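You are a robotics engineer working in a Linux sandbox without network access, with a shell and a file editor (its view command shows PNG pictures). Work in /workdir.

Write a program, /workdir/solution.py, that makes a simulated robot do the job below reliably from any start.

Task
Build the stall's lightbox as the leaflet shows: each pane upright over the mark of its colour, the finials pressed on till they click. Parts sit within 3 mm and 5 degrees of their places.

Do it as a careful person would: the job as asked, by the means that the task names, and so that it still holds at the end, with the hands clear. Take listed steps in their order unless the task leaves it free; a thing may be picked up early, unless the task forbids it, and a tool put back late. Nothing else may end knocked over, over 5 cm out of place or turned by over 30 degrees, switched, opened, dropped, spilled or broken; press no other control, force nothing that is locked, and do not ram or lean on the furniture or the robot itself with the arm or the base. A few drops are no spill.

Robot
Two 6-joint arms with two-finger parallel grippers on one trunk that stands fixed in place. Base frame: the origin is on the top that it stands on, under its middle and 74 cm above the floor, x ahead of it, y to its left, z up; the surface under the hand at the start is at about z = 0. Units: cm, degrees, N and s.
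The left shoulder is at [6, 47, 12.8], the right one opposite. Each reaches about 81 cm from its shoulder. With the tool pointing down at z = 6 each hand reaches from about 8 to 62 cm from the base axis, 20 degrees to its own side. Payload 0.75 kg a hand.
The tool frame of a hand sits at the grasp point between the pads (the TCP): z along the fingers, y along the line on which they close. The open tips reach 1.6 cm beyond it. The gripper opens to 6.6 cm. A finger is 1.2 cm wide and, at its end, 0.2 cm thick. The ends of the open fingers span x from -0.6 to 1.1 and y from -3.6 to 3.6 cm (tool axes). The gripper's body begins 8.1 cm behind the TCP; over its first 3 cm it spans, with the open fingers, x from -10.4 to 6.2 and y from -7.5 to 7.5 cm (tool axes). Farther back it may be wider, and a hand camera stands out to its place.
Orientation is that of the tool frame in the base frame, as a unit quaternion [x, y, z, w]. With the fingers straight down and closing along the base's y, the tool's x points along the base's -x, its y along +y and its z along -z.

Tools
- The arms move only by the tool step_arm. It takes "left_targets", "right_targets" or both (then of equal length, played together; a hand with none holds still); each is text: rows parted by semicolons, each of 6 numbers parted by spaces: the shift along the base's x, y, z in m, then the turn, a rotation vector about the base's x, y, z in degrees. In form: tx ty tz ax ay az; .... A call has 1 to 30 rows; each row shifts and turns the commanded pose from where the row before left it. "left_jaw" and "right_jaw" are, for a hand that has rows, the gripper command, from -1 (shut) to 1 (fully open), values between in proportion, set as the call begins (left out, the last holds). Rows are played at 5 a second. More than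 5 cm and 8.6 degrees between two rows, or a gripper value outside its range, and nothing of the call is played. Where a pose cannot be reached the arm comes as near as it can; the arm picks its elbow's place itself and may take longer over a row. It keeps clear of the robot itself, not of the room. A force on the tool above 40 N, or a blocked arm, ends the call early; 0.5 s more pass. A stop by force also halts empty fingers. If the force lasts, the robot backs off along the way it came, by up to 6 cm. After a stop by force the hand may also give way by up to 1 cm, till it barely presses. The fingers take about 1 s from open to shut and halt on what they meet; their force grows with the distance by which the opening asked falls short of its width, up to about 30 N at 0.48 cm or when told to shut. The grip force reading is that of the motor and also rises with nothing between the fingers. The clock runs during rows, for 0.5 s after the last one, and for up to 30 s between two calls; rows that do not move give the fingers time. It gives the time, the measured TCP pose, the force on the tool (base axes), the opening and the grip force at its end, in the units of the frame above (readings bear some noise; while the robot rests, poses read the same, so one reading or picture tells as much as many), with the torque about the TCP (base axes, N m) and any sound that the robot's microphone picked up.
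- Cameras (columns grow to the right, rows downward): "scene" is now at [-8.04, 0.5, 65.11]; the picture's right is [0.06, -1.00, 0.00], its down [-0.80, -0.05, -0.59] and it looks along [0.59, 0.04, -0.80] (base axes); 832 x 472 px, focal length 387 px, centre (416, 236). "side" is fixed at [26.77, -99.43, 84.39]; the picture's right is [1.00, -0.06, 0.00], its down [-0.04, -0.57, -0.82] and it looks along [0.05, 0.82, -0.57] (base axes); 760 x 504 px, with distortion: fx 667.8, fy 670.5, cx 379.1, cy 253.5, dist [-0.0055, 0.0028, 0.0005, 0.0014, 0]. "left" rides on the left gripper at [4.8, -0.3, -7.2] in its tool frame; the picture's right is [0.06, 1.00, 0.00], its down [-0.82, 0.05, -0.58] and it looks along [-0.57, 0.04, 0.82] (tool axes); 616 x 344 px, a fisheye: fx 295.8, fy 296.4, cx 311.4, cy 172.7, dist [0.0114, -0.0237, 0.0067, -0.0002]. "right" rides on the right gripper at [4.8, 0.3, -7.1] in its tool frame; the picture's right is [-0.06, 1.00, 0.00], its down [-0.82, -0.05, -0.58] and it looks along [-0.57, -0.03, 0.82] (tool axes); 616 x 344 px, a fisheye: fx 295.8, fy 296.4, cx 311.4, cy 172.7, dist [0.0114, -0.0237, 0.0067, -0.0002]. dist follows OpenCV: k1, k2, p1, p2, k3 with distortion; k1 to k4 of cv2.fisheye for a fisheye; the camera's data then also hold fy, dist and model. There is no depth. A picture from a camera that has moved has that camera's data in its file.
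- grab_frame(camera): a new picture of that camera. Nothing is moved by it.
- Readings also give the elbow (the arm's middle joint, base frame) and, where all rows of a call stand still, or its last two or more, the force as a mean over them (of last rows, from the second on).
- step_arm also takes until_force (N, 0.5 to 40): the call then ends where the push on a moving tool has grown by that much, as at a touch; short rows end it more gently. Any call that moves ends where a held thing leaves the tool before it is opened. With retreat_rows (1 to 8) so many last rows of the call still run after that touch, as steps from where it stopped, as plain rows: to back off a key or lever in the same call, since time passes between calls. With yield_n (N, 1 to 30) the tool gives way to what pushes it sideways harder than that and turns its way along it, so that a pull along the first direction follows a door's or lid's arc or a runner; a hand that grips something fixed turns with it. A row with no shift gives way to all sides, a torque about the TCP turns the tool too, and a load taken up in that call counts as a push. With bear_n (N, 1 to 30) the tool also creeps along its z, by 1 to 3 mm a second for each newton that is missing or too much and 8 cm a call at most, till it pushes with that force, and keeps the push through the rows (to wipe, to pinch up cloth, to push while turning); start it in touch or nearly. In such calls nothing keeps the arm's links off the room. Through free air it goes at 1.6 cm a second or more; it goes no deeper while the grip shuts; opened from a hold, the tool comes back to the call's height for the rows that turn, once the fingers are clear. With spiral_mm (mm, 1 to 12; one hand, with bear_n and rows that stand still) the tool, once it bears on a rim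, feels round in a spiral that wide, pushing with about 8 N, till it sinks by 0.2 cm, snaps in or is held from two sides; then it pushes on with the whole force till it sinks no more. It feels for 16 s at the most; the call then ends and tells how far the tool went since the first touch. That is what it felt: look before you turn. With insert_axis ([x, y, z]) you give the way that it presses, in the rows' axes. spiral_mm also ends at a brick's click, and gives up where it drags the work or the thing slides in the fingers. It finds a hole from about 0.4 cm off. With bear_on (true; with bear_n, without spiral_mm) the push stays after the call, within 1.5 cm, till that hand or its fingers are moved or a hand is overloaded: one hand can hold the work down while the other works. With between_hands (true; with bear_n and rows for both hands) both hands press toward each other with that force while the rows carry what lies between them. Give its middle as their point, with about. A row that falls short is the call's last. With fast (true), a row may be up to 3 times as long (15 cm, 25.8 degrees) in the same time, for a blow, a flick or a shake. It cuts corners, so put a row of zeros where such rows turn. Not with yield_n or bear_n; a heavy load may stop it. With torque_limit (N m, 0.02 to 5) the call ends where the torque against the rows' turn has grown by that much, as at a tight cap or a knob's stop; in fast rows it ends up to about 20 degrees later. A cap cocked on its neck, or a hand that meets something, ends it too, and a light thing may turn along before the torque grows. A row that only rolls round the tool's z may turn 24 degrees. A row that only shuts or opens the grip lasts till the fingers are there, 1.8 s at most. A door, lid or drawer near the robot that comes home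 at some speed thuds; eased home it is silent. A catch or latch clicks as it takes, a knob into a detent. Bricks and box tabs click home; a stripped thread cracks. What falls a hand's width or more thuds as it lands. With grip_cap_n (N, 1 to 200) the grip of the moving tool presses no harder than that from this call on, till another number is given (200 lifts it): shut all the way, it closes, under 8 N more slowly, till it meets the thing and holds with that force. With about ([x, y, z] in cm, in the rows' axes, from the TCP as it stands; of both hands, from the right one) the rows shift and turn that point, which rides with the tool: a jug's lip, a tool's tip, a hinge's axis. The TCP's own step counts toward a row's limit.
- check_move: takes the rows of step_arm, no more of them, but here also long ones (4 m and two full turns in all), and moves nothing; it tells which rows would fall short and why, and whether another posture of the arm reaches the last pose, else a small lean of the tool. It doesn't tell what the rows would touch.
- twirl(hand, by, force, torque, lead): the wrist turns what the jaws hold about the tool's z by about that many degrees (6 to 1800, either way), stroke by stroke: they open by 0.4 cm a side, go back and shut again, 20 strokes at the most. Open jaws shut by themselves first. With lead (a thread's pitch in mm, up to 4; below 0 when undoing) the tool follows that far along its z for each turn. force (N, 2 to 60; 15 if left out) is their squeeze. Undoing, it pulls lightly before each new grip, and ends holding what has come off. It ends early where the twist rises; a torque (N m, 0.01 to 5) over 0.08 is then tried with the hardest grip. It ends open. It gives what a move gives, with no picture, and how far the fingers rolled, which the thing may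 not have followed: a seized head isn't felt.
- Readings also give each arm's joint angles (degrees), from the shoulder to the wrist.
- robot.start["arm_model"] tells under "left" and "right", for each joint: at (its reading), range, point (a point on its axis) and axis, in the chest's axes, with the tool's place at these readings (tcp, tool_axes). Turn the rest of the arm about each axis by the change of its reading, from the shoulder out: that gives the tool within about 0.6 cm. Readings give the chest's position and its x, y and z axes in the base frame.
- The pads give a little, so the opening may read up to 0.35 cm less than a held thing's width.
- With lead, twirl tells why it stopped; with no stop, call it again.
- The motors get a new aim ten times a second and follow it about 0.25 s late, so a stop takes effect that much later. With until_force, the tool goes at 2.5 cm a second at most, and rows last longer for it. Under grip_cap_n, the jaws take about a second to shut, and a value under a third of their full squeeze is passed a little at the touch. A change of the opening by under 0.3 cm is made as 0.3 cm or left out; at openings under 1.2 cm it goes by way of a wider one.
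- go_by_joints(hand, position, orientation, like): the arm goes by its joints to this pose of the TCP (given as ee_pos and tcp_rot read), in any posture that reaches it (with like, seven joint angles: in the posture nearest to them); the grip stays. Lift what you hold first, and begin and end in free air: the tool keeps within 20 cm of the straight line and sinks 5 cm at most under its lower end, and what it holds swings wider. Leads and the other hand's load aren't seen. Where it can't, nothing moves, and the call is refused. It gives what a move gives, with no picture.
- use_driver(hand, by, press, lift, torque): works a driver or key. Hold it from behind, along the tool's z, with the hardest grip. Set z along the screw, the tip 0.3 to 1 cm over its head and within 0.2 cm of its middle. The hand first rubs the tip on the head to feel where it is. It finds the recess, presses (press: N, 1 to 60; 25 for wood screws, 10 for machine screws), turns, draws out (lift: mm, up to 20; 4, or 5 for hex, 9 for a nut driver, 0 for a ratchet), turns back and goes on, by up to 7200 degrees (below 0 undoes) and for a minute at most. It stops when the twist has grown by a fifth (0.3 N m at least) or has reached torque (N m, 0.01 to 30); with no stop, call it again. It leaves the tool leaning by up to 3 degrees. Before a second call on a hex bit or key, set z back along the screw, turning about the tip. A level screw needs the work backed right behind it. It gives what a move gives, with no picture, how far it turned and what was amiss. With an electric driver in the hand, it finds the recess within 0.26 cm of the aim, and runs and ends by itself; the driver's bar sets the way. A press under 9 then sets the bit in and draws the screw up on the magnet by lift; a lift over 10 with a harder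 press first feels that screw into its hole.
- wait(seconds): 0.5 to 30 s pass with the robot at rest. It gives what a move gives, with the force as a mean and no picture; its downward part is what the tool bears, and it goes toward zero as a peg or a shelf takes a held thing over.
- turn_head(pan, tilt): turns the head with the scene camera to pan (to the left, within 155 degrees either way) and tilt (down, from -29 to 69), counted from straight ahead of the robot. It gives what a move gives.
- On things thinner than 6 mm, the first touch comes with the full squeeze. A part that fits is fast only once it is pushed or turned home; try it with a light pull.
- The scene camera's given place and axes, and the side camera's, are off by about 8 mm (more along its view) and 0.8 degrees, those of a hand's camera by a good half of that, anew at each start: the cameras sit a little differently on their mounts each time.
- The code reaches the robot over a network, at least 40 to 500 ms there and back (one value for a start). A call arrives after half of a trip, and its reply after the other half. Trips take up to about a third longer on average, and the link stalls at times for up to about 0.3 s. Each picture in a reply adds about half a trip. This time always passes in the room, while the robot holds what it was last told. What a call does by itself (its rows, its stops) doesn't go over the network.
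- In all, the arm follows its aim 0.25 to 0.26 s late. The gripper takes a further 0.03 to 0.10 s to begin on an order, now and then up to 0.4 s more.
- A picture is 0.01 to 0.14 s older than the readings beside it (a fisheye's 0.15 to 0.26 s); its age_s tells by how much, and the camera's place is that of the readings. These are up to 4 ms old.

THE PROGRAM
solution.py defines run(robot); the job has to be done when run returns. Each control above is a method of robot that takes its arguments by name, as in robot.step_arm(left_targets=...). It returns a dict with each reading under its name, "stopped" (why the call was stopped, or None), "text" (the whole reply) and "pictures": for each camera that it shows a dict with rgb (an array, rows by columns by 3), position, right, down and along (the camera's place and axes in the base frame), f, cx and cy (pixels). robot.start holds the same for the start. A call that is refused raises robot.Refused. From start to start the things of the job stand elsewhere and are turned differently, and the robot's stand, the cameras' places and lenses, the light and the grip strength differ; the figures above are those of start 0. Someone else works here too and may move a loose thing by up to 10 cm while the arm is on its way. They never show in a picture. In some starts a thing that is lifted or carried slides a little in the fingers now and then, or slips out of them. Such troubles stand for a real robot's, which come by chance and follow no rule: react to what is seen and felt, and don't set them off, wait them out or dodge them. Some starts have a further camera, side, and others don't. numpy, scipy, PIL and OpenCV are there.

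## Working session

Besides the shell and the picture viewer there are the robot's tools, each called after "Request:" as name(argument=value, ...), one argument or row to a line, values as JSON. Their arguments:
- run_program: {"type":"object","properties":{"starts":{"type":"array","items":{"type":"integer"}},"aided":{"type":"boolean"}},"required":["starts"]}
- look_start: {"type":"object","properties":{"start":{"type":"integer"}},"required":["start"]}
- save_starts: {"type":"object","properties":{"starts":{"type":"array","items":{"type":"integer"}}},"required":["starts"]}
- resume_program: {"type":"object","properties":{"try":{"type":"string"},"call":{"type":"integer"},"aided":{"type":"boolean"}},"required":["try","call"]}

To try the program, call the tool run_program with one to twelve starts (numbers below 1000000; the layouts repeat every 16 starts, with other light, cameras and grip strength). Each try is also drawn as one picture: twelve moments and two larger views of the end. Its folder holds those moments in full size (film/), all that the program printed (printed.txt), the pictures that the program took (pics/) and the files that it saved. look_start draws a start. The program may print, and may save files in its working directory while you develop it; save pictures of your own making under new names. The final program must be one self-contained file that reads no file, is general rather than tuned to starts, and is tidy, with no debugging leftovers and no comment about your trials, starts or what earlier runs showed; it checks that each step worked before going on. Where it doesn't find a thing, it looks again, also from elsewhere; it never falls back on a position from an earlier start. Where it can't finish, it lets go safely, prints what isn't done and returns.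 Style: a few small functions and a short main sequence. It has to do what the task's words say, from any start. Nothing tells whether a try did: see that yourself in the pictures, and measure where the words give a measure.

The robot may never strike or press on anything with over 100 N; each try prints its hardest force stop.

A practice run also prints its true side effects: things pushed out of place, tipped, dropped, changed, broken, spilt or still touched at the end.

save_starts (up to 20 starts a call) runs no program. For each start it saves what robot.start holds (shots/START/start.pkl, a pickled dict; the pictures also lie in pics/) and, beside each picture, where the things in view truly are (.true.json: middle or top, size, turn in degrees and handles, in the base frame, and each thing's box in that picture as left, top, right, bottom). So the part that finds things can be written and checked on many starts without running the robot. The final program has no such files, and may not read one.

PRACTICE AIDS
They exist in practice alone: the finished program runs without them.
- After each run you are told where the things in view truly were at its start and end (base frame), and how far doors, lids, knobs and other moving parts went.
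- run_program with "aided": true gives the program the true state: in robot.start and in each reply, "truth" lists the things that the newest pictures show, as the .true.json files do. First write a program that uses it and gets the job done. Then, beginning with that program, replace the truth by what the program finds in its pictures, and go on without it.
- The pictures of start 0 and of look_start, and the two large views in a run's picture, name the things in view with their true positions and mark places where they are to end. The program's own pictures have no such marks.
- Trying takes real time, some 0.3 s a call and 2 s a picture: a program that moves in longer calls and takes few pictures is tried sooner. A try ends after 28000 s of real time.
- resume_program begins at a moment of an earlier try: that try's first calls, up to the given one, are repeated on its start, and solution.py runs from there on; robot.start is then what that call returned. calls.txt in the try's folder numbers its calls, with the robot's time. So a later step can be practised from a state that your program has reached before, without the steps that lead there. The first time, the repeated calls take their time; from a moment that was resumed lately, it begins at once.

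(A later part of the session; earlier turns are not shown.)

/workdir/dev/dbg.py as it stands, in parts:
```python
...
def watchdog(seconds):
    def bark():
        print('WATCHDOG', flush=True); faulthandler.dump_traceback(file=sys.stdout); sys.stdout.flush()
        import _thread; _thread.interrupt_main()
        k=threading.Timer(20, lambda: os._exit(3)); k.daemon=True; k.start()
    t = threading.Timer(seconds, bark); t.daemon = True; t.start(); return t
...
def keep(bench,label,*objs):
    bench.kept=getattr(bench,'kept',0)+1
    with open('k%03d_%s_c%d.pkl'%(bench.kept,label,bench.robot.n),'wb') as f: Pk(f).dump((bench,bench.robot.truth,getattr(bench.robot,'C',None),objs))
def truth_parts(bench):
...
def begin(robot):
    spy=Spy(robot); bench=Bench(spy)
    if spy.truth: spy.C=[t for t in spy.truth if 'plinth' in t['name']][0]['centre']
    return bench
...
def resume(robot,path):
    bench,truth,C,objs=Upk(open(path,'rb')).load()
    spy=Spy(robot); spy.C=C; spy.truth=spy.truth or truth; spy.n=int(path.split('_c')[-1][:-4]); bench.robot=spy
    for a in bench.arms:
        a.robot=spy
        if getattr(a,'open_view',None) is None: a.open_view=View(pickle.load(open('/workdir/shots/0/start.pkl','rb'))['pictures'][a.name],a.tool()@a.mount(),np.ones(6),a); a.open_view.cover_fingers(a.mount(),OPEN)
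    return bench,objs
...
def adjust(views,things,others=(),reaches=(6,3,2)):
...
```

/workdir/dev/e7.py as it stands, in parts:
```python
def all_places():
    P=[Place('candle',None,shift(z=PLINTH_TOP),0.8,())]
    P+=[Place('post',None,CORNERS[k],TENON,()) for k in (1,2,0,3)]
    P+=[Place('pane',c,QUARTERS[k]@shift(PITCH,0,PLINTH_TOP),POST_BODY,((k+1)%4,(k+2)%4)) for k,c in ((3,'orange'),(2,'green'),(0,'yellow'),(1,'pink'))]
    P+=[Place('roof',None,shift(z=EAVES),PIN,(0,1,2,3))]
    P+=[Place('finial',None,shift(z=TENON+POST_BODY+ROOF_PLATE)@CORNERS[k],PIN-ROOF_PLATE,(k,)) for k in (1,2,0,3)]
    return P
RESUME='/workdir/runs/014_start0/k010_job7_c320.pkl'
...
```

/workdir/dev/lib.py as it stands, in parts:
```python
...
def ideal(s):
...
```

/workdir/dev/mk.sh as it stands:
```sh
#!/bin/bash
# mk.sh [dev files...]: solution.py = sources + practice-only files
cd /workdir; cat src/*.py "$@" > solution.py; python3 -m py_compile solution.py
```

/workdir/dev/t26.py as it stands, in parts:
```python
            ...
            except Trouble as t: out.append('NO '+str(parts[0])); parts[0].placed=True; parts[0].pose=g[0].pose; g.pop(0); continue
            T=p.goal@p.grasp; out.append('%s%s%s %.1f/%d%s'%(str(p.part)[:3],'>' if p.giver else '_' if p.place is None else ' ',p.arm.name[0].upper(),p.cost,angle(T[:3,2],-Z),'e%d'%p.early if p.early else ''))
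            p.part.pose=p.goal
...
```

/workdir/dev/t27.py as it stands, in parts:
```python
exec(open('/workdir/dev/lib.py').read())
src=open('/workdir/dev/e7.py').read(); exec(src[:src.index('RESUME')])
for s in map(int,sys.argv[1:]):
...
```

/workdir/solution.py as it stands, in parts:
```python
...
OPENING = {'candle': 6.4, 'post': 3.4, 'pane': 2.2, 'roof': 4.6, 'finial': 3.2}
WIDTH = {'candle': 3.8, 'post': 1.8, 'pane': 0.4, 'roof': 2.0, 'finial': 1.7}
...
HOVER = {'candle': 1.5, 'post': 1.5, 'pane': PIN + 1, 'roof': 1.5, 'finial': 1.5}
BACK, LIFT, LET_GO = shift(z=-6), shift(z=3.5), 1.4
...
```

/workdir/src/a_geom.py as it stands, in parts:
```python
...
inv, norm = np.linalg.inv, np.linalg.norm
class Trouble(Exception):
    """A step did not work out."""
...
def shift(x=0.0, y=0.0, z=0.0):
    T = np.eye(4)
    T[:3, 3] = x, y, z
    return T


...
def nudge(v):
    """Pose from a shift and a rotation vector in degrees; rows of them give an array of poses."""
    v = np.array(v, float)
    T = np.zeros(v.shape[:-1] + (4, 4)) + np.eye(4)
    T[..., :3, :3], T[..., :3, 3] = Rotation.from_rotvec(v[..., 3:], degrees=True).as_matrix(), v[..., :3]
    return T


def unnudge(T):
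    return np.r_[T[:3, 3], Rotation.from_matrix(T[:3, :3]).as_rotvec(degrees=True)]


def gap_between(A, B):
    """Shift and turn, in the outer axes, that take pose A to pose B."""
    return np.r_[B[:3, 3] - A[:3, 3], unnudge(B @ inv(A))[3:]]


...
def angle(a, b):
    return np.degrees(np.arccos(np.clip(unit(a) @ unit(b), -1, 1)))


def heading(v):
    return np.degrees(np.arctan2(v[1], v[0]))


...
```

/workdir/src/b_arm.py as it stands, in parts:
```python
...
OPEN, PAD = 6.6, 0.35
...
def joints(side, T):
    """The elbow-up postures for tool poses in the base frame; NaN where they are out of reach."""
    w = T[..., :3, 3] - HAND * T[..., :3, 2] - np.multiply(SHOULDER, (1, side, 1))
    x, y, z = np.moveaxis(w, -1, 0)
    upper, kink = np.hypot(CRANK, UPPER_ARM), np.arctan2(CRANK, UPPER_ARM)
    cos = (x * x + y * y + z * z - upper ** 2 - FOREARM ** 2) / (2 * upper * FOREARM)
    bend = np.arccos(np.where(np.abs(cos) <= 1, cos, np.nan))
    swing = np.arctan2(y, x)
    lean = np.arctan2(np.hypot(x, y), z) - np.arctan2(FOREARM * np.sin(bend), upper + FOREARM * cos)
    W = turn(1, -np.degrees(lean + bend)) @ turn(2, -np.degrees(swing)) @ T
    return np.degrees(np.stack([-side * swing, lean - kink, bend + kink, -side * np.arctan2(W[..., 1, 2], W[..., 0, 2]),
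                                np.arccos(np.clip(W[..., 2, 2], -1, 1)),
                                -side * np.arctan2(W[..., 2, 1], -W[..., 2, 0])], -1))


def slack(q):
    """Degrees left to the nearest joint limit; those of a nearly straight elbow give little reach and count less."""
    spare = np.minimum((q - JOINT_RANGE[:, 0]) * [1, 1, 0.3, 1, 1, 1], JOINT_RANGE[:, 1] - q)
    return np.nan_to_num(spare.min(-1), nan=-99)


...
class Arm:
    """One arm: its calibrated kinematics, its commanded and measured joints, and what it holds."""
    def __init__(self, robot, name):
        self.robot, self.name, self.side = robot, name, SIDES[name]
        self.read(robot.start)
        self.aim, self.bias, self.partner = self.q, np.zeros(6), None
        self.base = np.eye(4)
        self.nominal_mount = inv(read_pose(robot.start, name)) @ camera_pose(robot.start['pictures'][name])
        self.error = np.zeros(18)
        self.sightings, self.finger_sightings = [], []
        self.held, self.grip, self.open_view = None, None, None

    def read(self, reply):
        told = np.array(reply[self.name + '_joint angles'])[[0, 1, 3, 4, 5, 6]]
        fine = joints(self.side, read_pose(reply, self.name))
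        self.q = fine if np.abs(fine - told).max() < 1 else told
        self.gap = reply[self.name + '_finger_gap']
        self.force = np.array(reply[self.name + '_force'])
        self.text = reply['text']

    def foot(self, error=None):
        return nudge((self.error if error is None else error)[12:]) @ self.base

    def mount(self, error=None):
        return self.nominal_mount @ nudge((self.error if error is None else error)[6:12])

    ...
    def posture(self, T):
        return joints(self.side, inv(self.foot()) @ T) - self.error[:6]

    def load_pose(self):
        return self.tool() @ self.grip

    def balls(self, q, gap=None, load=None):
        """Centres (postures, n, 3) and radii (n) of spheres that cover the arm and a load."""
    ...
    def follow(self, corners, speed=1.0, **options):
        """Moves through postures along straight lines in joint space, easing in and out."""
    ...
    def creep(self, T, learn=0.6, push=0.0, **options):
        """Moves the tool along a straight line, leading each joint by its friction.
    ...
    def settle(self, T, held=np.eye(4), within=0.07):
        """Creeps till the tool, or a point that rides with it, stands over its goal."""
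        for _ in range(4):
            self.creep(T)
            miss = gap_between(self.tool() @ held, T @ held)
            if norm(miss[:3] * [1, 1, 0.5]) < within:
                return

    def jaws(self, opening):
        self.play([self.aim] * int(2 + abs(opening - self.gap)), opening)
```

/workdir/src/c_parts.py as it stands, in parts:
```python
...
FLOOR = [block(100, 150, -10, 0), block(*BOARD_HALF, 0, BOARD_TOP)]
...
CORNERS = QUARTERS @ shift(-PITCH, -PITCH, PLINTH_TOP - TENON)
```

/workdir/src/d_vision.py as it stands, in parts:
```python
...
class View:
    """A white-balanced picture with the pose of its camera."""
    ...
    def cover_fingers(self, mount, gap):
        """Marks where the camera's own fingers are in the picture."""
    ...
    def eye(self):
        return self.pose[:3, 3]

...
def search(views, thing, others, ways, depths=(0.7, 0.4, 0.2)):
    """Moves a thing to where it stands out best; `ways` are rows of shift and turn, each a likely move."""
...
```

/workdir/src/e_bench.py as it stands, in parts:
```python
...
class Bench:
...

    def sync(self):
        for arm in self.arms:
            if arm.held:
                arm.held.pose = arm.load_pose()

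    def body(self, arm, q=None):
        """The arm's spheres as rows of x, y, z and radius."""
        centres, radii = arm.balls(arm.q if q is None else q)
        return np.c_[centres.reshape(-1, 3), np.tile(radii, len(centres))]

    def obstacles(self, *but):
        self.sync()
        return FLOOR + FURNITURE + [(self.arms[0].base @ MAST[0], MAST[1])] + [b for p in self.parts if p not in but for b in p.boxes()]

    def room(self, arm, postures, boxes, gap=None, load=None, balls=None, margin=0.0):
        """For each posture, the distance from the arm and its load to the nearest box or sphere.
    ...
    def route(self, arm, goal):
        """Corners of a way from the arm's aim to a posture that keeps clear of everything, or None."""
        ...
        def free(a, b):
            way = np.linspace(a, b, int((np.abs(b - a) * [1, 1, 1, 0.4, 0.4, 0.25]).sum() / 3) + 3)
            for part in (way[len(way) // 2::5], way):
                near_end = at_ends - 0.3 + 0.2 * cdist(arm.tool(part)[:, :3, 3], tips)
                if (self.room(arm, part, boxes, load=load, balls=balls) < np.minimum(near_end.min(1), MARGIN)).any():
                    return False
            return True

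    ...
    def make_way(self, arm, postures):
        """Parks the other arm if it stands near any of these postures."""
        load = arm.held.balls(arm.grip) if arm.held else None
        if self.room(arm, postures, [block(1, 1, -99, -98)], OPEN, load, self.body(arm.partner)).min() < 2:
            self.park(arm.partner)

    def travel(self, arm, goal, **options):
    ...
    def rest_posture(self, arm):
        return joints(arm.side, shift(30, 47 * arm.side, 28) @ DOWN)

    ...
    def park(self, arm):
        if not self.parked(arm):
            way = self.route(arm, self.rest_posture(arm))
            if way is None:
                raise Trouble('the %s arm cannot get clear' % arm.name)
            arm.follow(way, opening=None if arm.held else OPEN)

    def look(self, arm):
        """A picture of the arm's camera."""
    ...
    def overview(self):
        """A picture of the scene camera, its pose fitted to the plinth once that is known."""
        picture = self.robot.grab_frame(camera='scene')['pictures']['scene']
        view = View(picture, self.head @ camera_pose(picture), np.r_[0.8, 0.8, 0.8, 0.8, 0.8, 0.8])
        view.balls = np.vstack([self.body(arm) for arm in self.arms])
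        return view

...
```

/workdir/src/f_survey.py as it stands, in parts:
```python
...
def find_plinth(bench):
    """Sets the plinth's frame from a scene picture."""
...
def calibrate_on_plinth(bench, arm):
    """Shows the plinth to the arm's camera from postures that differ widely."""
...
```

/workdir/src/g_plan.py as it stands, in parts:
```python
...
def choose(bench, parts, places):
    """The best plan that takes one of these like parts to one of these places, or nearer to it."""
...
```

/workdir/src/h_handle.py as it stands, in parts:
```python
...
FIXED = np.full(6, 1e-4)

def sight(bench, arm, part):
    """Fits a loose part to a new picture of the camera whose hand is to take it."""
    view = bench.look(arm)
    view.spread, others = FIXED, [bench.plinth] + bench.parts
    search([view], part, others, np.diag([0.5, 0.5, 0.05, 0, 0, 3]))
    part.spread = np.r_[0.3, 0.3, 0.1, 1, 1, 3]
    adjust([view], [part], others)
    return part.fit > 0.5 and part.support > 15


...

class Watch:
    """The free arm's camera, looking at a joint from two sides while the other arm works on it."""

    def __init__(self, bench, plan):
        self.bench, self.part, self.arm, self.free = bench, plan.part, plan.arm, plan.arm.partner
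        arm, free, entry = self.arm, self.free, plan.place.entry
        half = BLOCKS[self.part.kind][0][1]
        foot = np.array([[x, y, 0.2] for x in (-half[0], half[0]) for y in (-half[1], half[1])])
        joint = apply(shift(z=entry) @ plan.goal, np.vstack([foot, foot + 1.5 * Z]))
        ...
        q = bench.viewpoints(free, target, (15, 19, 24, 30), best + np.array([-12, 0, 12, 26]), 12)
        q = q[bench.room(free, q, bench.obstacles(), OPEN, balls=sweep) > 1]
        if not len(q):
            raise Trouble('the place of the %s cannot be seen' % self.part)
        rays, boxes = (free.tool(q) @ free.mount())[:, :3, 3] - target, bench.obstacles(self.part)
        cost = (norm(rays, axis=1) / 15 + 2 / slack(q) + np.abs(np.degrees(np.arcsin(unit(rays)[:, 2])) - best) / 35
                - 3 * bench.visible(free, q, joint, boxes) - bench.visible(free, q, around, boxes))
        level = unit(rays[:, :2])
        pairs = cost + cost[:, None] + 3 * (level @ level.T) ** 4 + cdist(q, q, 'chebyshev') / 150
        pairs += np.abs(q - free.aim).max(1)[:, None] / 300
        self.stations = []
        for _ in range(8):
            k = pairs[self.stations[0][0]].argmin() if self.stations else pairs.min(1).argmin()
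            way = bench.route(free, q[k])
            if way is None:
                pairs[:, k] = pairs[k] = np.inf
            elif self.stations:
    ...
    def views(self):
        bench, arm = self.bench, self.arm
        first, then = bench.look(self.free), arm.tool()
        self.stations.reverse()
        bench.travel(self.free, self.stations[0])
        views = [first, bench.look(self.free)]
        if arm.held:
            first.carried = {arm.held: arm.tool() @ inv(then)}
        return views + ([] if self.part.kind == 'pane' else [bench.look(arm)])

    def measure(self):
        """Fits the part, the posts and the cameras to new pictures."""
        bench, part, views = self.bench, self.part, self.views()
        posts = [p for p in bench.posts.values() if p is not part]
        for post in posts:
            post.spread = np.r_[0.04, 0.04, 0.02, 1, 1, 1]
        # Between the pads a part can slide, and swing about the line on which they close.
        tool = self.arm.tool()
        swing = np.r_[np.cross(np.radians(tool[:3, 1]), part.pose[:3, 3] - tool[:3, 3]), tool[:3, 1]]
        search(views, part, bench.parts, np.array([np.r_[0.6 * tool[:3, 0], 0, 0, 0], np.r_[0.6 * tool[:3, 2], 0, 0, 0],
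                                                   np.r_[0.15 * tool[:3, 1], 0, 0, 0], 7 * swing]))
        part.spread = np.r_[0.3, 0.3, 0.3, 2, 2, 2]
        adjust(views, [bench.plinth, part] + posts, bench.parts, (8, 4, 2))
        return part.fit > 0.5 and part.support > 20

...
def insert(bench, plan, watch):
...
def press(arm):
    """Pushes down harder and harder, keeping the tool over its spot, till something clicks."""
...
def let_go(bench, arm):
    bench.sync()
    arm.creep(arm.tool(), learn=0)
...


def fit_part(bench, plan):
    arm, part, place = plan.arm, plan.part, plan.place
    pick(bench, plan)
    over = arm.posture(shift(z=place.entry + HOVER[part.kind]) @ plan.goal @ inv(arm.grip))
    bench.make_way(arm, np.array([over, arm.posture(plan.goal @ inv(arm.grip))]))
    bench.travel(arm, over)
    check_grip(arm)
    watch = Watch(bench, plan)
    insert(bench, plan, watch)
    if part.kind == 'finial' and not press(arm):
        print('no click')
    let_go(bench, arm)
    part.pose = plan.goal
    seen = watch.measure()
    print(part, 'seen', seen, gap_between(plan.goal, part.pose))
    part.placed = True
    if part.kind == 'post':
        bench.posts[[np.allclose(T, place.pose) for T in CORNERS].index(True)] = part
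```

```bash
cd /workdir; python3 - <<'EOF'
p='src/h_handle.py'; s=open(p).read()
a=s.index('def sight(bench'); b=s.index('class Watch')
s=s[:a]+'''def slips(arm, part):
    """Likely moves of a held part: it can slide between the pads, and swing about the line on which they close."""
    tool = arm.tool()
    swing = np.r_[np.cross(np.radians(tool[:3, 1]), part.pose[:3, 3] - tool[:3, 3]), tool[:3, 1]]
    return np.vstack([np.c_[(tool[:3, :3] * [0.6, 0.15, 0.6]).T, np.zeros((3, 3))], 7 * swing])


def sight(bench, arm, part):
    """Fits a part to a new picture of the camera whose hand is to take it."""
    giver, others = arm.partner, [bench.plinth] + bench.parts
    views = [bench.look(arm)]
    if giver.held is part:
        views.append(bench.overview())
        adjust(views[1:], [bench.plinth], bench.parts)
    for view in views:
        view.spread = FIXED
    search(views, part, others, slips(giver, part) if giver.held is part else np.diag([0.5, 0.5, 0.05, 0, 0, 3]))
    part.spread = np.r_[0.3, 0.3, 0.1, 1, 1, 3]
    adjust(views, [part], others)
    if part.fit < 0.5 or part.support < 15:
        raise Trouble('the %s is not where it was' % part)
    if giver.held is part:
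        giver.grip = inv(giver.tool()) @ part.pose


def check_grip(arm):
    if abs(arm.gap - WIDTH[arm.held.kind] + 0.1) > min(0.6, 0.5 * WIDTH[arm.held.kind]):
        part, arm.held = arm.held, None
        raise Trouble('the %s is not in the fingers' % part)


def seize(bench, arm, part, grasp):
    """Closes the fingers on a part that is loose, or held out by the other hand."""
    bench.travel(arm, arm.posture(part.pose @ grasp @ BACK), opening=OPEN)
    sight(bench, arm, part)
    at = part.pose @ grasp
    arm.creep(at @ shift(z=-3), opening=OPENING[part.kind])
    arm.creep(at @ shift(z=-0.8))
    arm.settle(at, within=0.12)
    arm.jaws(0)
    # The fingers centre the part and square it to their pads.
    slip = unnudge(inv(arm.tool()) @ part.pose @ grasp) * [1, 0, 1, 0, 1, 0]
    arm.held, arm.grip = part, nudge(slip) @ inv(grasp)
    check_grip(arm)


def pick(bench, arm, part, grasp):
    at = part.pose @ grasp
    bench.make_way(arm, arm.posture(np.array([at @ BACK, at, LIFT @ at])))
    seize(bench, arm, part, grasp)
    arm.creep(LIFT @ arm.tool())
    check_grip(arm)


def carry(bench, arm, pose, *later):
    """Brings the held part to a pose, with the other arm clear of that and of the later ones."""
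    postures = arm.posture(np.array([pose, *later]) @ inv(arm.grip))
    bench.make_way(arm, postures)
    bench.travel(arm, postures[0])
    check_grip(arm)


def fetch(bench, plan):
    """Gets the part into the hand that is to place it."""
    if plan.giver is None:
        return pick(bench, plan.arm, plan.part, plan.grasp)
    giver, (grasp, meeting) = plan.arm.partner, plan.giver
    pick(bench, giver, plan.part, grasp)
    carry(bench, giver, meeting)
    seize(bench, plan.arm, plan.part, plan.grasp)
    let_go(bench, giver)
    check_grip(plan.arm)


'''+s[b:]
a=s.index("        # Between the pads a part can slide"); b=s.index("        part.spread = np.r_[0.3, 0.3, 0.3, 2, 2, 2]")
s=s[:a]+"        search(views, part, bench.parts, slips(self.arm, part))\n"+s[b:]
a=s.index('def fit_part'); 
s=s[:a]+'''def put_down(bench, plan):
    arm = plan.arm
    carry(bench, arm, LIFT @ plan.goal, plan.goal)
    arm.creep(shift(z=0.7) @ plan.goal @ inv(arm.grip))
    arm.creep(shift(z=-0.2) @ plan.goal @ inv(arm.grip), learn=0)
    let_go(bench, arm)
    plan.part.pose = plan.goal


def fit_part(bench, plan):
    arm, part, place = plan.arm, plan.part, plan.place
    fetch(bench, plan)
    if place is None:
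        return put_down(bench, plan)
    carry(bench, arm, shift(z=place.entry + HOVER[part.kind]) @ plan.goal, plan.goal)
    watch = Watch(bench, plan)
    insert(bench, plan, watch)
    if part.kind == 'finial' and not press(arm):
        print('no click')
    let_go(bench, arm)
    part.pose = plan.goal
    seen = watch.measure()
    print(part, 'seen', seen, gap_between(plan.goal, part.pose))
    part.placed = True
    if part.kind == 'post':
        bench.posts[[np.allclose(T, place.pose) for T in CORNERS].index(True)] = part
'''
open(p,'w').write(s)
p='dev/e7.py'; s=open(p).read()
a=s.index('RESUME=')
s=s[:a]+'''RESUME='/workdir/runs/019_start0/k012_job8_c369.pkl'
LAST=10
def run(robot):
    watchdog(1500)
    if RESUME: bench,(first,)=resume(robot,RESUME)
    else:
        bench=begin(robot); L,R=bench.arms; first=0
        for a in bench.arms: a.follow([bench.rest_posture(a)])
        bench.robot.turn_head(pan=0,tilt=55)
        find_plinth(bench); bench.parts=truth_parts(bench)
        for a in (L,R):
            calibrate_on_plinth(bench,a); print(a.name,a.error,np.abs([gap_between(a.tool(q)@a.mount(),seen) for q,seen,_ in a.sightings]).max(0))
            if a is L: bench.park(a)
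    DBG['bench']=bench
    for i,place in list(enumerate(all_places()))[first:LAST]:
        keep(bench,'job%d'%i,i)
        for _ in range(3):
            p=choose(bench,[p for p in bench.parts if p.kind==place.kind and p.colour==place.colour and not p.placed],[place]); T=p.goal@p.grasp
            print('JOB',i,place.kind,place.colour,p.arm.name,'giver' if p.giver else '','setdown' if p.place is None else '','cost %.1f z %.1f tilt %+.0f az %.0f early %d t=%.0f'%(p.cost,p.grasp[2,3],angle(T[:3,2],-Z)*np.sign(T[2,0]),heading(T[:3,2]),p.early,bench.robot.t))
            fit_part(bench,p)
            if p.part.placed: break
    keep(bench,'job%d'%LAST,LAST)
    for a in bench.arms: bench.park(a)
'''
open(p,'w').write(s)
EOF
dev/mk.sh dev/draw.py dev/dbg.py dev/e7.py; cat dev/draw.py dev/mont.py
```

```text
def draw(view,things,others=(),s=2,reach=2,label=''):
    im=cv2.resize(np.uint8(np.clip(view.rgb[:,:,::-1]*0.9,0,1)**0.8*255),None,fx=s,fy=s,interpolation=cv2.INTER_CUBIC)
    al=list(things)+list(others)
    v0=view
    for t in things:
        view=v0.of(t)
        for pts,dirs,paint in outline(view,t,al):
            for u in view.pixels(apply(t.pose,pts)): cv2.circle(im,tuple(np.int32(((u+0.5)*s-0.5)*16)),14,(255,0,255),-1,cv2.LINE_AA,4)
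        pts,tg,n,_=trace(view,t,al,reach)
        if len(pts):
            u=view.pixels(apply(t.pose,pts)); ok=abs(((tg-u)*n).sum(1))<1.3
            for v in u[ok]: cv2.circle(im,tuple(np.int32(((v+0.5)*s-0.5)*16)),16,(255,255,0),-1,cv2.LINE_AA,4)
    if view.bend is not None and view.pose[2,1]>0: im=cv2.rotate(im,cv2.ROTATE_180)
    cv2.putText(im,label,(4,14),0,0.5,(0,255,255),1)
    return im
import sys,cv2,numpy as np,glob
def mont(files,out,cols=2,scale=1.0,rot=True,crop=None):
    ims=[]
    for f in files:
        i=cv2.imread(f)
        if rot and ('left' in f.split('/')[-1] or 'right' in f.split('/')[-1]): i=cv2.rotate(i,cv2.ROTATE_180)
        if crop: i=i[crop[1]:crop[3],crop[0]:crop[2]]
        i=cv2.resize(i,None,fx=scale,fy=scale,interpolation=cv2.INTER_CUBIC)
        cv2.putText(i,f.split('/')[-1][:-4],(4,14),0,0.5,(0,255,255),1)
        ims.append(i)
    h=max(i.shape[0] for i in ims); w=max(i.shape[1] for i in ims)
    ims=[np.pad(i,((0,h-i.shape[0]),(0,w-i.shape[1]),(0,0))) for i in ims]
    while len(ims)%cols: ims.append(np.zeros_like(ims[0]))
    cv2.imwrite(out,np.vstack([np.hstack(ims[i:i+cols]) for i in range(0,len(ims),cols)]))
if __name__=='__main__':
    import argparse
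    a=argparse.ArgumentParser(); a.add_argument('f',nargs='+'); a.add_argument('-c',type=int,default=2); a.add_argument('-s',type=float,default=1); a.add_argument('-o',default='v.png'); a.add_argument('--crop',type=int,nargs=4); a.add_argument('--norot',action='store_true')
    a=a.parse_args(); mont(a.f,a.o,a.c,a.s,not a.norot,a.crop)
```

Request:
resume_program(
  try="019_start0",
  call=369,
  aided=true,
)

```text
start 0: the program crashed; ended at 715 s after 11 calls; force stops 0; side effects: sl pane pink is still touched; sl pane pink does not stay where it was left; picture: runs/020_start0/film.png
truly, at the start (base frame, cm): green lightbox pane middle [46.5, -30.5, 7.1], turned -90.0 degrees; orange lightbox pane middle [35.0, -30.5, 7.1], turned -90.0 degrees; yellow lightbox pane middle [35.0, -17.0, 7.1], turned -90.0 degrees; pink lightbox pane middle [46.5, -17.0, 7.1], turned -90.0 degrees; grooved post middle [45.3, 35.0, 9.0], turned -180.0 degrees; grooved post middle [45.3, 29.0, 9.0], turned 90.0 degrees; grooved post middle [45.3, 23.0, 9.0], turned -180.0 degrees; grooved post middle [45.3, 17.0, 9.0], turned 90.0 degrees; battery candle middle [24.9, -13.4, 4.2], turned -102.0 degrees; lightbox roof middle [32.4, 33.0, 3.5], turned 78.0 degrees; brass finial middle [30.4, -8.9, 1.6], turned 132.0 degrees; brass finial middle [22.4, 9.6, 1.6], turned 58.0 degrees; brass finial middle [28.8, -21.8, 1.6], turned 16.0 degrees; brass finial middle [30.0, -27.1, 1.6], turned -136.0 degrees; lightbox plinth middle [36.8, 2.0, 2.8], turned -90.0 degrees; lightbox board middle [36.8, 2.0, 1.5], turned -90.0 degrees
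truly, at the end (base frame, cm): green lightbox pane middle [31.3, 2.1, 10.1], turned -90.0 degrees; orange lightbox pane middle [36.8, -3.4, 10.1], turned -180.0 degrees; yellow lightbox pane middle [42.3, 2.1, 10.1], turned -90.0 degrees; pink lightbox pane middle [20.5, 13.7, 20.0], turned -89.0 degrees; grooved post middle [31.3, 7.5, 10.3], turned -90.0 degrees; grooved post middle [31.3, -3.5, 10.3], turned 1.0 degrees; grooved post middle [42.3, -3.5, 10.3], turned 90.0 degrees; grooved post middle [42.3, 7.5, 10.3], turned 179.0 degrees; battery candle middle [36.8, 2.1, 7.2], turned -31.0 degrees; lightbox roof middle [32.4, 33.0, 3.5], turned 78.0 degrees; brass finial middle [30.4, -8.9, 1.6], turned 132.0 degrees; brass finial middle [22.4, 9.6, 1.6], turned 58.0 degrees; brass finial middle [28.8, -21.8, 1.6], turned 16.0 degrees; brass finial middle [30.0, -27.1, 1.6], turned -136.0 degrees; lightbox plinth middle [36.8, 2.0, 2.8], turned -90.0 degrees; lightbox board middle [36.8, 2.0, 1.5], turned -90.0 degrees
JOB 8 pane pink left giver  cost 4.2 z 11.4 tilt +20 az -0 early 0 t=0
 [52] #372 seize pink pane true [  9.7 -19.    7.1] yaw -90 tilt 2 | est-true [0.17 0.29 0.01] yaw -0.0 tilt 1.7 fit 0.83/49 moved [-0.37  0.04  0.01 -0.05  1.74 -0.33]
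Traceback (most recent call last):
  File "solution.py", line 1440, in run
    fit_part(bench,p)
    ~~~~~~~~^^^^^^^^^
  File "solution.py", line 1302, in fit_part
    fetch(bench, plan)
    ~~~~~^^^^^^^^^^^^^
  File "solution.py", line 1132, in fetch
    seize(bench, plan.arm, plan.part, plan.grasp)
    ~~~~~^^^^^^^^^^^^^^^^^^^^^^^^^^^^^^^^^^^^^^^^
  File "solution.py", line 1096, in seize
    bench.travel(arm, arm.posture(part.pose @ grasp @ BACK), opening=OPEN)
    ~~~~~~~~~~~~^^^^^^^^^^^^^^^^^^^^^^^^^^^^^^^^^^^^^^^^^^^^^^^^^^^^^^^^^^
  File "solution.py", line 774, in travel
    raise Trouble('no free way for the %s arm' % arm.name)
<run_path>.Trouble: no free way for the left arm
```

```bash
cd /workdir; cat > dev/dry.py <<'EOF'
# kinematic dry run: arms go exactly where told, vision is stubbed
exec(open('/workdir/dev/lib.py').read())
src=open('/workdir/dev/e7.py').read(); exec(src[:src.index('RESUME')])
import traceback
ROWS=[0]; LOW=[9,'']; B=[None]
def play(self,postures,opening=None,**o):
    postures=np.array(postures)
    if (slack(postures)<-3).any(): raise Trouble('out of reach')
    ROWS[0]+=len(postures)+2.5+1.5
    self.q=self.aim=np.array(postures[-1],float)
    if opening is not None: self.gap=opening if opening>0 else WIDTH[B[0].cur.kind]-0.1
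Arm.play=play
FRICTION=FRICTION*0
def sight(bench,arm,part): bench.cur=part
def measure(self):
    self.stations.reverse(); self.bench.travel(self.free,self.stations[0]); self.bench.sync(); return True
Watch.measure=measure
def press(arm): return True
def dry(s,verbose=False):
    b,C=ideal(s); B[0]=b; ROWS[0]=0; P=all_places(); out=[]; t0=time.time()
    st=b.robot.start
    for a in b.arms:
        a.q=a.aim=b.rest_posture(a); a.gap=OPEN
        a.open_view=View(st['pictures'][a.name],a.tool()@a.mount(),np.ones(6),a); a.open_view.cover_fingers(a.mount(),OPEN)
    for g in [[p] for p in P[:10]]+[P[10:]]:
        for _ in range(10):
            parts=[p for p in b.parts if g and p.kind==g[0].kind and p.colour==g[0].colour and not p.placed]
            if not parts: break
            try:
                p=choose(b,parts,g); T=p.goal@p.grasp
                out.append('%s%s%s %.1f/%d%s'%(str(p.part)[:3],'>' if p.giver else '_' if p.place is None else ' ',p.arm.name[0].upper(),p.cost,angle(T[:3,2],-Z),'e%d'%p.early if p.early else ''))
                b.plan=p; fit_part(b,p)
                if p.place is not None: g=[x for x in g if x is not p.place]
            except Trouble as t:
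                out.append('!!'+str(t)+' @'+'/'.join(f.name for f in traceback.extract_tb(t.__traceback__)[2:]))
                if verbose: return b
                for a in b.arms: a.held=None; a.q=a.aim=b.rest_posture(a); a.gap=OPEN
                parts[0].placed=True; parts[0].pose=g[0].pose
                if g[0].kind=='post': b.posts[[np.allclose(T,g[0].pose) for T in CORNERS].index(True)]=parts[0]
                g=g[1:]
    _print(s,'y%d'%C[1],' | '.join(out),'cpu %.0fs robot %.0fs'%(time.time()-t0,ROWS[0]/5),flush=True)
    return b
_print=print
if __name__=='__main__':
    print=lambda *a,**k: None
    for s in map(int,sys.argv[1:]): dry(s)
EOF
OMP_NUM_THREADS=1 timeout 280 python3 dev/dry.py 0 2 > /tmp/a.txt 2>&1 & OMP_NUM_THREADS=1 timeout 280 python3 dev/dry.py 4 5 > /tmp/b.txt 2>&1; wait; cat /tmp/a.txt /tmp/b.txt
```

```text
0 y2 can R 1.5/10 | pos L 3.2/50 | pos L 2.5/10 | pos L 2.4/30 | pos L 2.0/0 | ora R 3.0/40e1 | gre R 2.4/30 | yel R 3.6/50e1 | pin>L 4.3/20 | !!no free way for the left arm @fetch/seize/travel | roo L 1.9/20 | fin R 2.2/50 | fin L 2.3/40 | fin R 2.5/80 | fin_R 4.6/50 | fin L 2.2/50 cpu 33s robot 946s
2 y-3 can R 1.3/0 | pos L 3.2/50 | pos L 2.9/20 | pos L 3.1/50 | pos L 2.1/30 | ora R 1.8/20 | gre R 1.8/20 | yel R 3.0/40e1 | pin R 4.2/60e2 | roo L 2.4/30 | fin L 1.8/50 | fin R 2.3/60 | fin R 2.6/60 | fin R 3.8/60 cpu 24s robot 1052s
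4 y12 can L 1.0/0 | pos L 2.7/10 | pos L 2.1/0 | pos L 2.4/0 | pos L 2.3/0 | ora>L 4.6/30 | !!no free way for the left arm @fetch/seize/travel | gre R 4.0/50e1 | yel L 2.6/30 | pin>L 3.4/0 | !!no free way for the left arm @fetch/seize/travel | roo L 1.0/0 | fin R 1.9/50 | fin L 2.1/60 | fin L 2.3/50 | fin R 3.1/80 cpu 27s robot 858s
5 y7 can L 1.3/0 | pos L 3.0/20 | pos L 2.2/10 | pos L 2.7/10 | !!no free way for the right arm @insert/enter/measure_load/measure/travel | pos L 2.3/0 | ora R 4.4/50e1 | gre R 3.2/40e1 | yel L 3.6/40e1 | pin>L 3.7/10 | !!no free way for the left arm @fetch/seize/travel | roo L 1.4/10 | fin R 2.4/60 | fin R 2.4/50 | fin R 2.8/60 | fin L 2.9/80 cpu 25s robot 924s
```

```bash
cd /workdir; cat > /tmp/t.py <<'EOF'
__name__='x'
exec(open('/workdir/dev/dry.py').read())
b=dry(0,True); p=b.plan; arm=p.arm
goal=arm.posture(p.part.pose@p.grasp@BACK); print('goal',goal,slack(goal),'aim',arm.aim)
print(p.giver[1],arm.partner.tool(),p.part.pose@p.grasp)
boxes,balls=b.obstacles(),b.body(arm.partner)
print(b.room(arm,np.array([arm.aim,goal]),boxes),b.room(arm,np.array([arm.aim,goal]),boxes,balls=balls))
for d in range(0,20,2):
    q=arm.posture(p.part.pose@p.grasp@shift(z=-d)); print(d,q,b.room(arm,q[None],boxes),b.room(arm,q[None],FLOOR,balls=balls))
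EOF
timeout 200 python3 /tmp/t.py 2>&1 | tail -32
```

```text
post seen True [0. 0. 0. 0. 0. 0.]
post seen True [0. 0. 0. 0. 0. 0.]
post seen True [0. 0. 0. 0. 0. 0.]
post seen True [0. 0. 0. 0. 0. 0.]
splay 0.0
orange pane seen True [0. 0. 0. 0. 0. 0.]
splay 1.7763568394002505e-15
green pane seen True [0. 0. 0. 0. 0. 0.]
splay -1.7763568394002505e-15
yellow pane seen True [0. 0. 0. 0. 0. 0.]
goal [52.67   nan   nan   nan   nan   nan] -99.0 aim [ -0.   -21.7  101.86  -0.    99.83  -0.  ]
[[  1.     0.     0.   -16.  ]
 [  0.     1.     0.    12.  ]
 [  0.     0.     1.    13.75]
 [  0.     0.     0.     1.  ]] [[ -0.    -1.    -0.   -16.  ]
 [ -0.64  -0.     0.77   8.87]
 [ -0.77   0.    -0.64  25.45]
 [  0.     0.     0.     1.  ]] [[ -0.    -1.     0.     9.7 ]
 [ -0.94  -0.    -0.34 -17.  ]
 [  0.34  -0.    -0.94  15.72]
 [  0.     0.     0.     1.  ]]
[18.15   nan] [18.15   nan]
0 [ 58.51 -14.34 103.25  10.7   74.12 147.11] [2.75] [1.47]
2 [ 57.77 -15.25 100.5   10.75  77.84 147.07] [2.75] [1.35]
4 [ 57.   -15.92  97.51  10.85  81.59 147.  ] [3.17] [1.77]
6 [ 56.2  -16.34  94.25  11.    85.35 146.93] [4.34] [2.66]
8 [ 55.37 -16.52  90.71  11.21  89.16 146.85] [5.86] [3.89]
10 [ 54.49 -16.45  86.88  11.47  93.01 146.77] [7.54] [5.34]
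12 [ 53.58 -16.11  82.71  11.8   96.93 146.71] [9.29] [6.94]
14 [ 52.62 -15.49  78.18  12.21 100.94 146.68] [11.13] [8.05]
16 [ 51.63 -14.56  73.19  12.7  105.08 146.7 ] [13.01] [8.71]
18 [ 50.58 -13.26  67.67  13.31 109.39 146.81] [14.92] [9.62]
```

```bash
cd /workdir; python3 - <<'EOF'
p='src/b_arm.py'; s=open(p).read()
s=s.replace('''        self.read(robot.start)
        self.aim, self.bias, self.partner = self.q, np.zeros(6), None
        self.base = np.eye(4)
''','''        self.held, self.grip, self.open_view, self.partner = None, None, None, None
        self.read(robot.start)
        self.aim, self.bias, self.base = self.q, np.zeros(6), np.eye(4)
''').replace('''        self.held, self.grip, self.open_view = None, None, None
''','').replace('''        self.text = reply['text']
''','''        self.text = reply['text']
        if self.held:
            self.held.pose = self.tool() @ self.grip
''').replace('''    def load_pose(self):
        return self.tool() @ self.grip

''','')
open(p,'w').write(s)
p='src/e_bench.py'; s=open(p).read()
s=s.replace('''    def sync(self):
        for arm in self.arms:
            if arm.held:
                arm.held.pose = arm.load_pose()

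''','').replace("        self.sync()\n","")
open(p,'w').write(s)
p='src/h_handle.py'; s=open(p).read()
s=s.replace("    bench.sync()\n","")
a=s.index("        pairs = cost + cost[:, None]"); b=s.index("        views = [first, bench.look(self.free)]")
s=s[:a]+'''        self.postures, self.pairs = q, cost + cost[:, None] + 3 * (level @ level.T) ** 4 + cdist(q, q, 'chebyshev') / 150
        self.move_on(self.pairs.min(1) + np.abs(q - free.aim).max(1) / 300)

    def move_on(self, costs):
        """Takes the camera to the cheapest station that it can get to."""
        for k in np.argsort(costs)[:12]:
            way = self.bench.route(self.free, self.postures[k])
            if way is not None:
                self.station = k
                return self.free.follow(way, opening=OPEN)
            self.pairs[:, k] += 1
        raise Trouble('the place of the %s cannot be seen' % self.part)

    def views(self):
        bench, arm = self.bench, self.arm
        first, then = bench.look(self.free), arm.tool()
        self.move_on(self.pairs[self.station])
'''+s[b:]
open(p,'w').write(s)
p='dev/dry.py'; s=open(p).read()
s=s.replace("self.stations.reverse(); self.bench.travel(self.free,self.stations[0]); self.bench.sync(); return True","self.move_on(self.pairs[self.station]); return True")
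s=s.replace("    if opening is not None: self.gap","    if self.held: self.held.pose=self.tool()@self.grip\n    if opening is not None: self.gap")
open(p,'w').write(s)
EOF
dev/mk.sh dev/draw.py dev/dbg.py dev/e7.py
(OMP_NUM_THREADS=1 timeout 500 python3 dev/dry.py 0 4 5 6 7 8 9 10 11 12 13 14 15 > /tmp/a.txt 2>&1 &)
```

```text
(no output)
```

Request:
resume_program(
  try="019_start0",
  call=369,
  aided=true,
)

```text
start 0: the program crashed; ended at 828 s after 60 calls; force stops 0; side effects: sl pane pink is still touched; picture: runs/021_start0/film.png
truly, at the start (base frame, cm): green lightbox pane middle [46.5, -30.5, 7.1], turned -90.0 degrees; orange lightbox pane middle [35.0, -30.5, 7.1], turned -90.0 degrees; yellow lightbox pane middle [35.0, -17.0, 7.1], turned -90.0 degrees; pink lightbox pane middle [46.5, -17.0, 7.1], turned -90.0 degrees; grooved post middle [45.3, 35.0, 9.0], turned -180.0 degrees; grooved post middle [45.3, 29.0, 9.0], turned 90.0 degrees; grooved post middle [45.3, 23.0, 9.0], turned -180.0 degrees; grooved post middle [45.3, 17.0, 9.0], turned 90.0 degrees; battery candle middle [24.9, -13.4, 4.2], turned -102.0 degrees; lightbox roof middle [32.4, 33.0, 3.5], turned 78.0 degrees; brass finial middle [30.4, -8.9, 1.6], turned 132.0 degrees; brass finial middle [22.4, 9.6, 1.6], turned 58.0 degrees; brass finial middle [28.8, -21.8, 1.6], turned 16.0 degrees; brass finial middle [30.0, -27.1, 1.6], turned -136.0 degrees; lightbox plinth middle [36.8, 2.0, 2.8], turned -90.0 degrees; lightbox board middle [36.8, 2.0, 1.5], turned -90.0 degrees
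truly, at the end (base frame, cm): green lightbox pane middle [31.3, 2.0, 10.1], turned -89.0 degrees; orange lightbox pane middle [36.8, -3.4, 10.1], turned -180.0 degrees; yellow lightbox pane middle [42.3, 2.0, 10.1], turned -90.0 degrees; pink lightbox pane middle [36.7, 7.5, 15.0], turned 0.0 degrees; grooved post middle [31.2, 7.5, 10.3], turned -91.0 degrees; grooved post middle [31.3, -3.5, 10.3], turned 1.0 degrees; grooved post middle [42.3, -3.5, 10.3], turned 90.0 degrees; grooved post middle [42.3, 7.5, 10.3], turned -178.0 degrees; battery candle middle [36.8, 2.1, 7.2], turned -31.0 degrees; lightbox roof middle [32.4, 33.0, 3.5], turned 78.0 degrees; brass finial middle [30.4, -8.9, 1.6], turned 132.0 degrees; brass finial middle [22.4, 9.6, 1.6], turned 58.0 degrees; brass finial middle [28.8, -21.8, 1.6], turned 16.0 degrees; brass finial middle [30.0, -27.1, 1.6], turned -136.0 degrees; lightbox plinth middle [36.8, 2.0, 2.8], turned -90.0 degrees; lightbox board middle [36.8, 2.0, 1.5], turned -90.0 degrees
JOB 8 pane pink left giver  cost 4.2 z 11.4 tilt +20 az -0 early 0 t=0
 [52] #372 seize pink pane true [  9.7 -19.    7.1] yaw -90 tilt 2 | est-true [0.16 0.15 0.03] yaw -0.0 tilt 1.6 fit 0.86/50 moved [-0.32  0.1   0.04 -0.05  1.58 -0.2 ]
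 [53] #384 seize pink pane true [-16.2  11.9  19.8] yaw -89 tilt 1 | est-true [ 0.16 -0.23  0.38] yaw 1.0 tilt 0.5 fit 0.93/121 moved [ 0.12 -0.01 -0.02 -0.09 -0.57 -0.29]
 [54] #398 measure_load pink pane true [-0.5  5.3 25.2] yaw 0 tilt 2 | est-true [0.21 0.07 0.32] yaw 89.7 tilt 2.7 fit 0.78/173 moved [ 0.07  0.08 -0.07 -0.04 -0.08 -0.3 ]
 [55] #406 measure_load pink pane true [-0.4  5.6 22.7] yaw 0 tilt 0 | est-true [ 0.17  0.12 -0.05] yaw 89.3 tilt 0.5 fit 0.68/169 moved [ 0.01  0.03 -0.04 -0.13  0.4   0.29]
 [56] #415 measure_load pink pane true [-0.2  5.5 22.1] yaw 1 tilt 0 | est-true [ 0.13  0.05 -0.13] yaw 90.4 tilt 0.6 fit 0.55/131 moved [-0.02 -0.01  0.04  0.54  0.32  0.07]
 [57] #425 measure_load pink pane true [-0.1  5.4 15.1] yaw 0 tilt 0 | est-true [ 0.15  0.22 -0.05] yaw 90.1 tilt 0.3 fit 0.48/57 moved [ 0.08  0.02 -0.23 -0.05 -0.38  0.37]
 [58] #429 measure_load pink pane true [-0.1  5.5 15. ] yaw 0 tilt 0 | est-true [ 0.13  0.13 -0.1 ] yaw 90.5 tilt 0.5 fit 0.42/51 moved [-0.26  0.01 -0.17 -0.45  1.01  0.59]
Traceback (most recent call last):
  File "solution.py", line 1426, in run
    fit_part(bench,p)
    ~~~~~~~~^^^^^^^^^
  File "solution.py", line 1293, in fit_part
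    insert(bench, plan, watch)
    ~~~~~~^^^^^^^^^^^^^^^^^^^^
  File "solution.py", line 1250, in insert
    watch.measure_load()
    ~~~~~~~~~~~~~~~~~~^^
  File "solution.py", line 1186, in measure_load
    raise Trouble('the %s cannot be made out in the fingers' % self.part)
<run_path>.Trouble: the pink pane cannot be made out in the fingers
```

```bash
cd /workdir; python3 dev/mont.py runs/021_start0/s05[3578]*.jpg -c 1 --norot; cat /tmp/a.txt
```

```text
0 y2 can R 1.5/10 | pos L 3.2/50 | pos L 2.5/10 | pos L 2.4/30 | pos L 2.0/0 | ora R 3.0/40e1 | gre R 2.4/30 | yel R 3.6/50e1 | pin>L 4.3/20 | roo L 1.9/20 | fin R 2.2/50 | fin L 2.3/40 | fin R 2.5/80 | fin_R 4.6/50 | fin L 2.2/50 cpu 37s robot 1076s
4 y12 can L 1.0/0 | pos L 2.7/10 | pos L 2.1/0 | pos L 2.4/0 | pos L 2.3/0 | ora>L 4.6/30 | gre R 4.0/50e1 | yel L 2.6/30 | pin>L 3.4/0 | roo L 1.0/0 | fin R 1.9/50 | fin L 2.1/60 | fin L 2.3/50 | fin R 3.1/80 cpu 28s robot 1064s
5 y7 can L 1.3/0 | pos L 3.0/20 | pos L 2.2/10 | pos L 2.7/10 | pos L 2.3/0 | ora R 4.4/50e1 | gre R 3.2/40e1 | yel L 3.6/40e1 | pin>L 3.7/10 | roo L 1.4/10 | fin R 2.4/60 | fin R 2.4/50 | fin R 2.8/60 | fin L 2.9/80 cpu 26s robot 1063s
6 y7 can L 1.1/0 | pos L 3.0/20 | pos L 2.2/10 | pos L 2.7/10 | pos L 2.3/0 | ora R 4.4/50e1 | gre R 3.2/40e1 | yel L 3.6/40e1 | pin>L 3.7/10 | roo L 1.4/10 | fin R 2.0/50 | fin L 2.3/50 | fin R 2.4/70 | fin_L 4.8/20 | fin L 1.7/50 cpu 38s robot 1072s
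7 y7 can L 1.4/0 | pos L 3.0/20 | pos L 2.2/10 | pos L 2.7/10 | pos L 2.3/0 | ora R 4.4/50e1 | gre R 3.2/40e1 | yel L 3.6/40e1 | pin>L 3.7/10 | roo L 1.4/10 | fin R 2.0/50 | fin R 1.8/50 | fin L 2.2/50 | fin L 3.2/80 cpu 27s robot 1051s
8 y2 can R 2.7/60 | pos L 3.2/50 | pos L 2.5/10 | pos L 2.4/30 | pos L 2.0/0 | ora R 3.0/40e1 | gre R 2.4/30 | yel R 3.6/50e1 | pin>L 4.3/20 | roo L 1.9/20 | fin R 1.9/50 | fin R 2.3/60 | fin R 2.5/70 | fin L 3.1/80 cpu 28s robot 1032s
9 y-3 can R 1.3/0 | pos L 3.2/50 | pos L 2.9/20 | pos L 3.1/50 | pos L 2.1/30 | ora R 1.8/20 | gre R 1.8/20 | yel R 3.0/40e1 | pin R 4.2/60e2 | roo L 2.4/30 | fin R 1.9/50 | fin R 2.1/50 | fin R 3.0/70 | fin_R 5.2/40 | fin L 1.9/50 cpu 35s robot 1072s
10 y2 can L 1.4/10 | pos L 3.2/50 | pos L 2.5/10 | pos L 2.4/30 | pos L 2.0/0 | ora R 3.0/40e1 | gre R 2.4/30 | yel R 3.6/50e1 | pin>L 4.3/20 | roo L 1.9/20 | fin R 2.2/50 | fin R 2.5/80 | fin L 2.6/60 | fin_L 4.3/40 | fin L 1.7/50 cpu 37s robot 1075s
11 y2 can R 1.6/10 | pos L 3.2/50 | pos L 2.5/10 | pos L 2.4/30 | pos L 2.0/0 | ora R 3.0/40e1 | gre R 2.4/30 | yel R 3.6/50e1 | pin>L 4.3/20 | roo L 1.9/20 | fin R 1.9/50 | fin R 2.2/50 | fin L 2.2/50 | fin_L 3.8/40 | fin L 1.7/50 cpu 39s robot 1062s
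12 y-3 can L 1.6/10 | pos L 3.2/50 | pos L 2.9/20 | pos L 3.1/50 | pos L 2.1/30 | ora R 1.8/20 | gre R 1.8/20 | yel R 3.0/40e1 | pin R 4.2/60e2 | roo L 2.4/30 | fin R 2.3/70 | fin R 2.4/70 | fin_R 4.6/40 | fin R 1.9/50 | fin_R 5.4/40 | fin L 2.0/50 cpu 51s robot 1070s
13 y-3 can R 1.4/0 | pos L 3.2/50 | pos L 2.9/20 | pos L 3.1/50 | pos L 2.1/30 | ora R 1.8/20 | gre R 1.8/20 | yel R 3.0/40e1 | pin R 4.2/60e2 | roo L 2.4/30 | fin R 1.9/50 | fin R 2.4/70 | fin R 3.4/80 | fin_L 4.3/30 | fin L 1.8/50 cpu 39s robot 1044s
```

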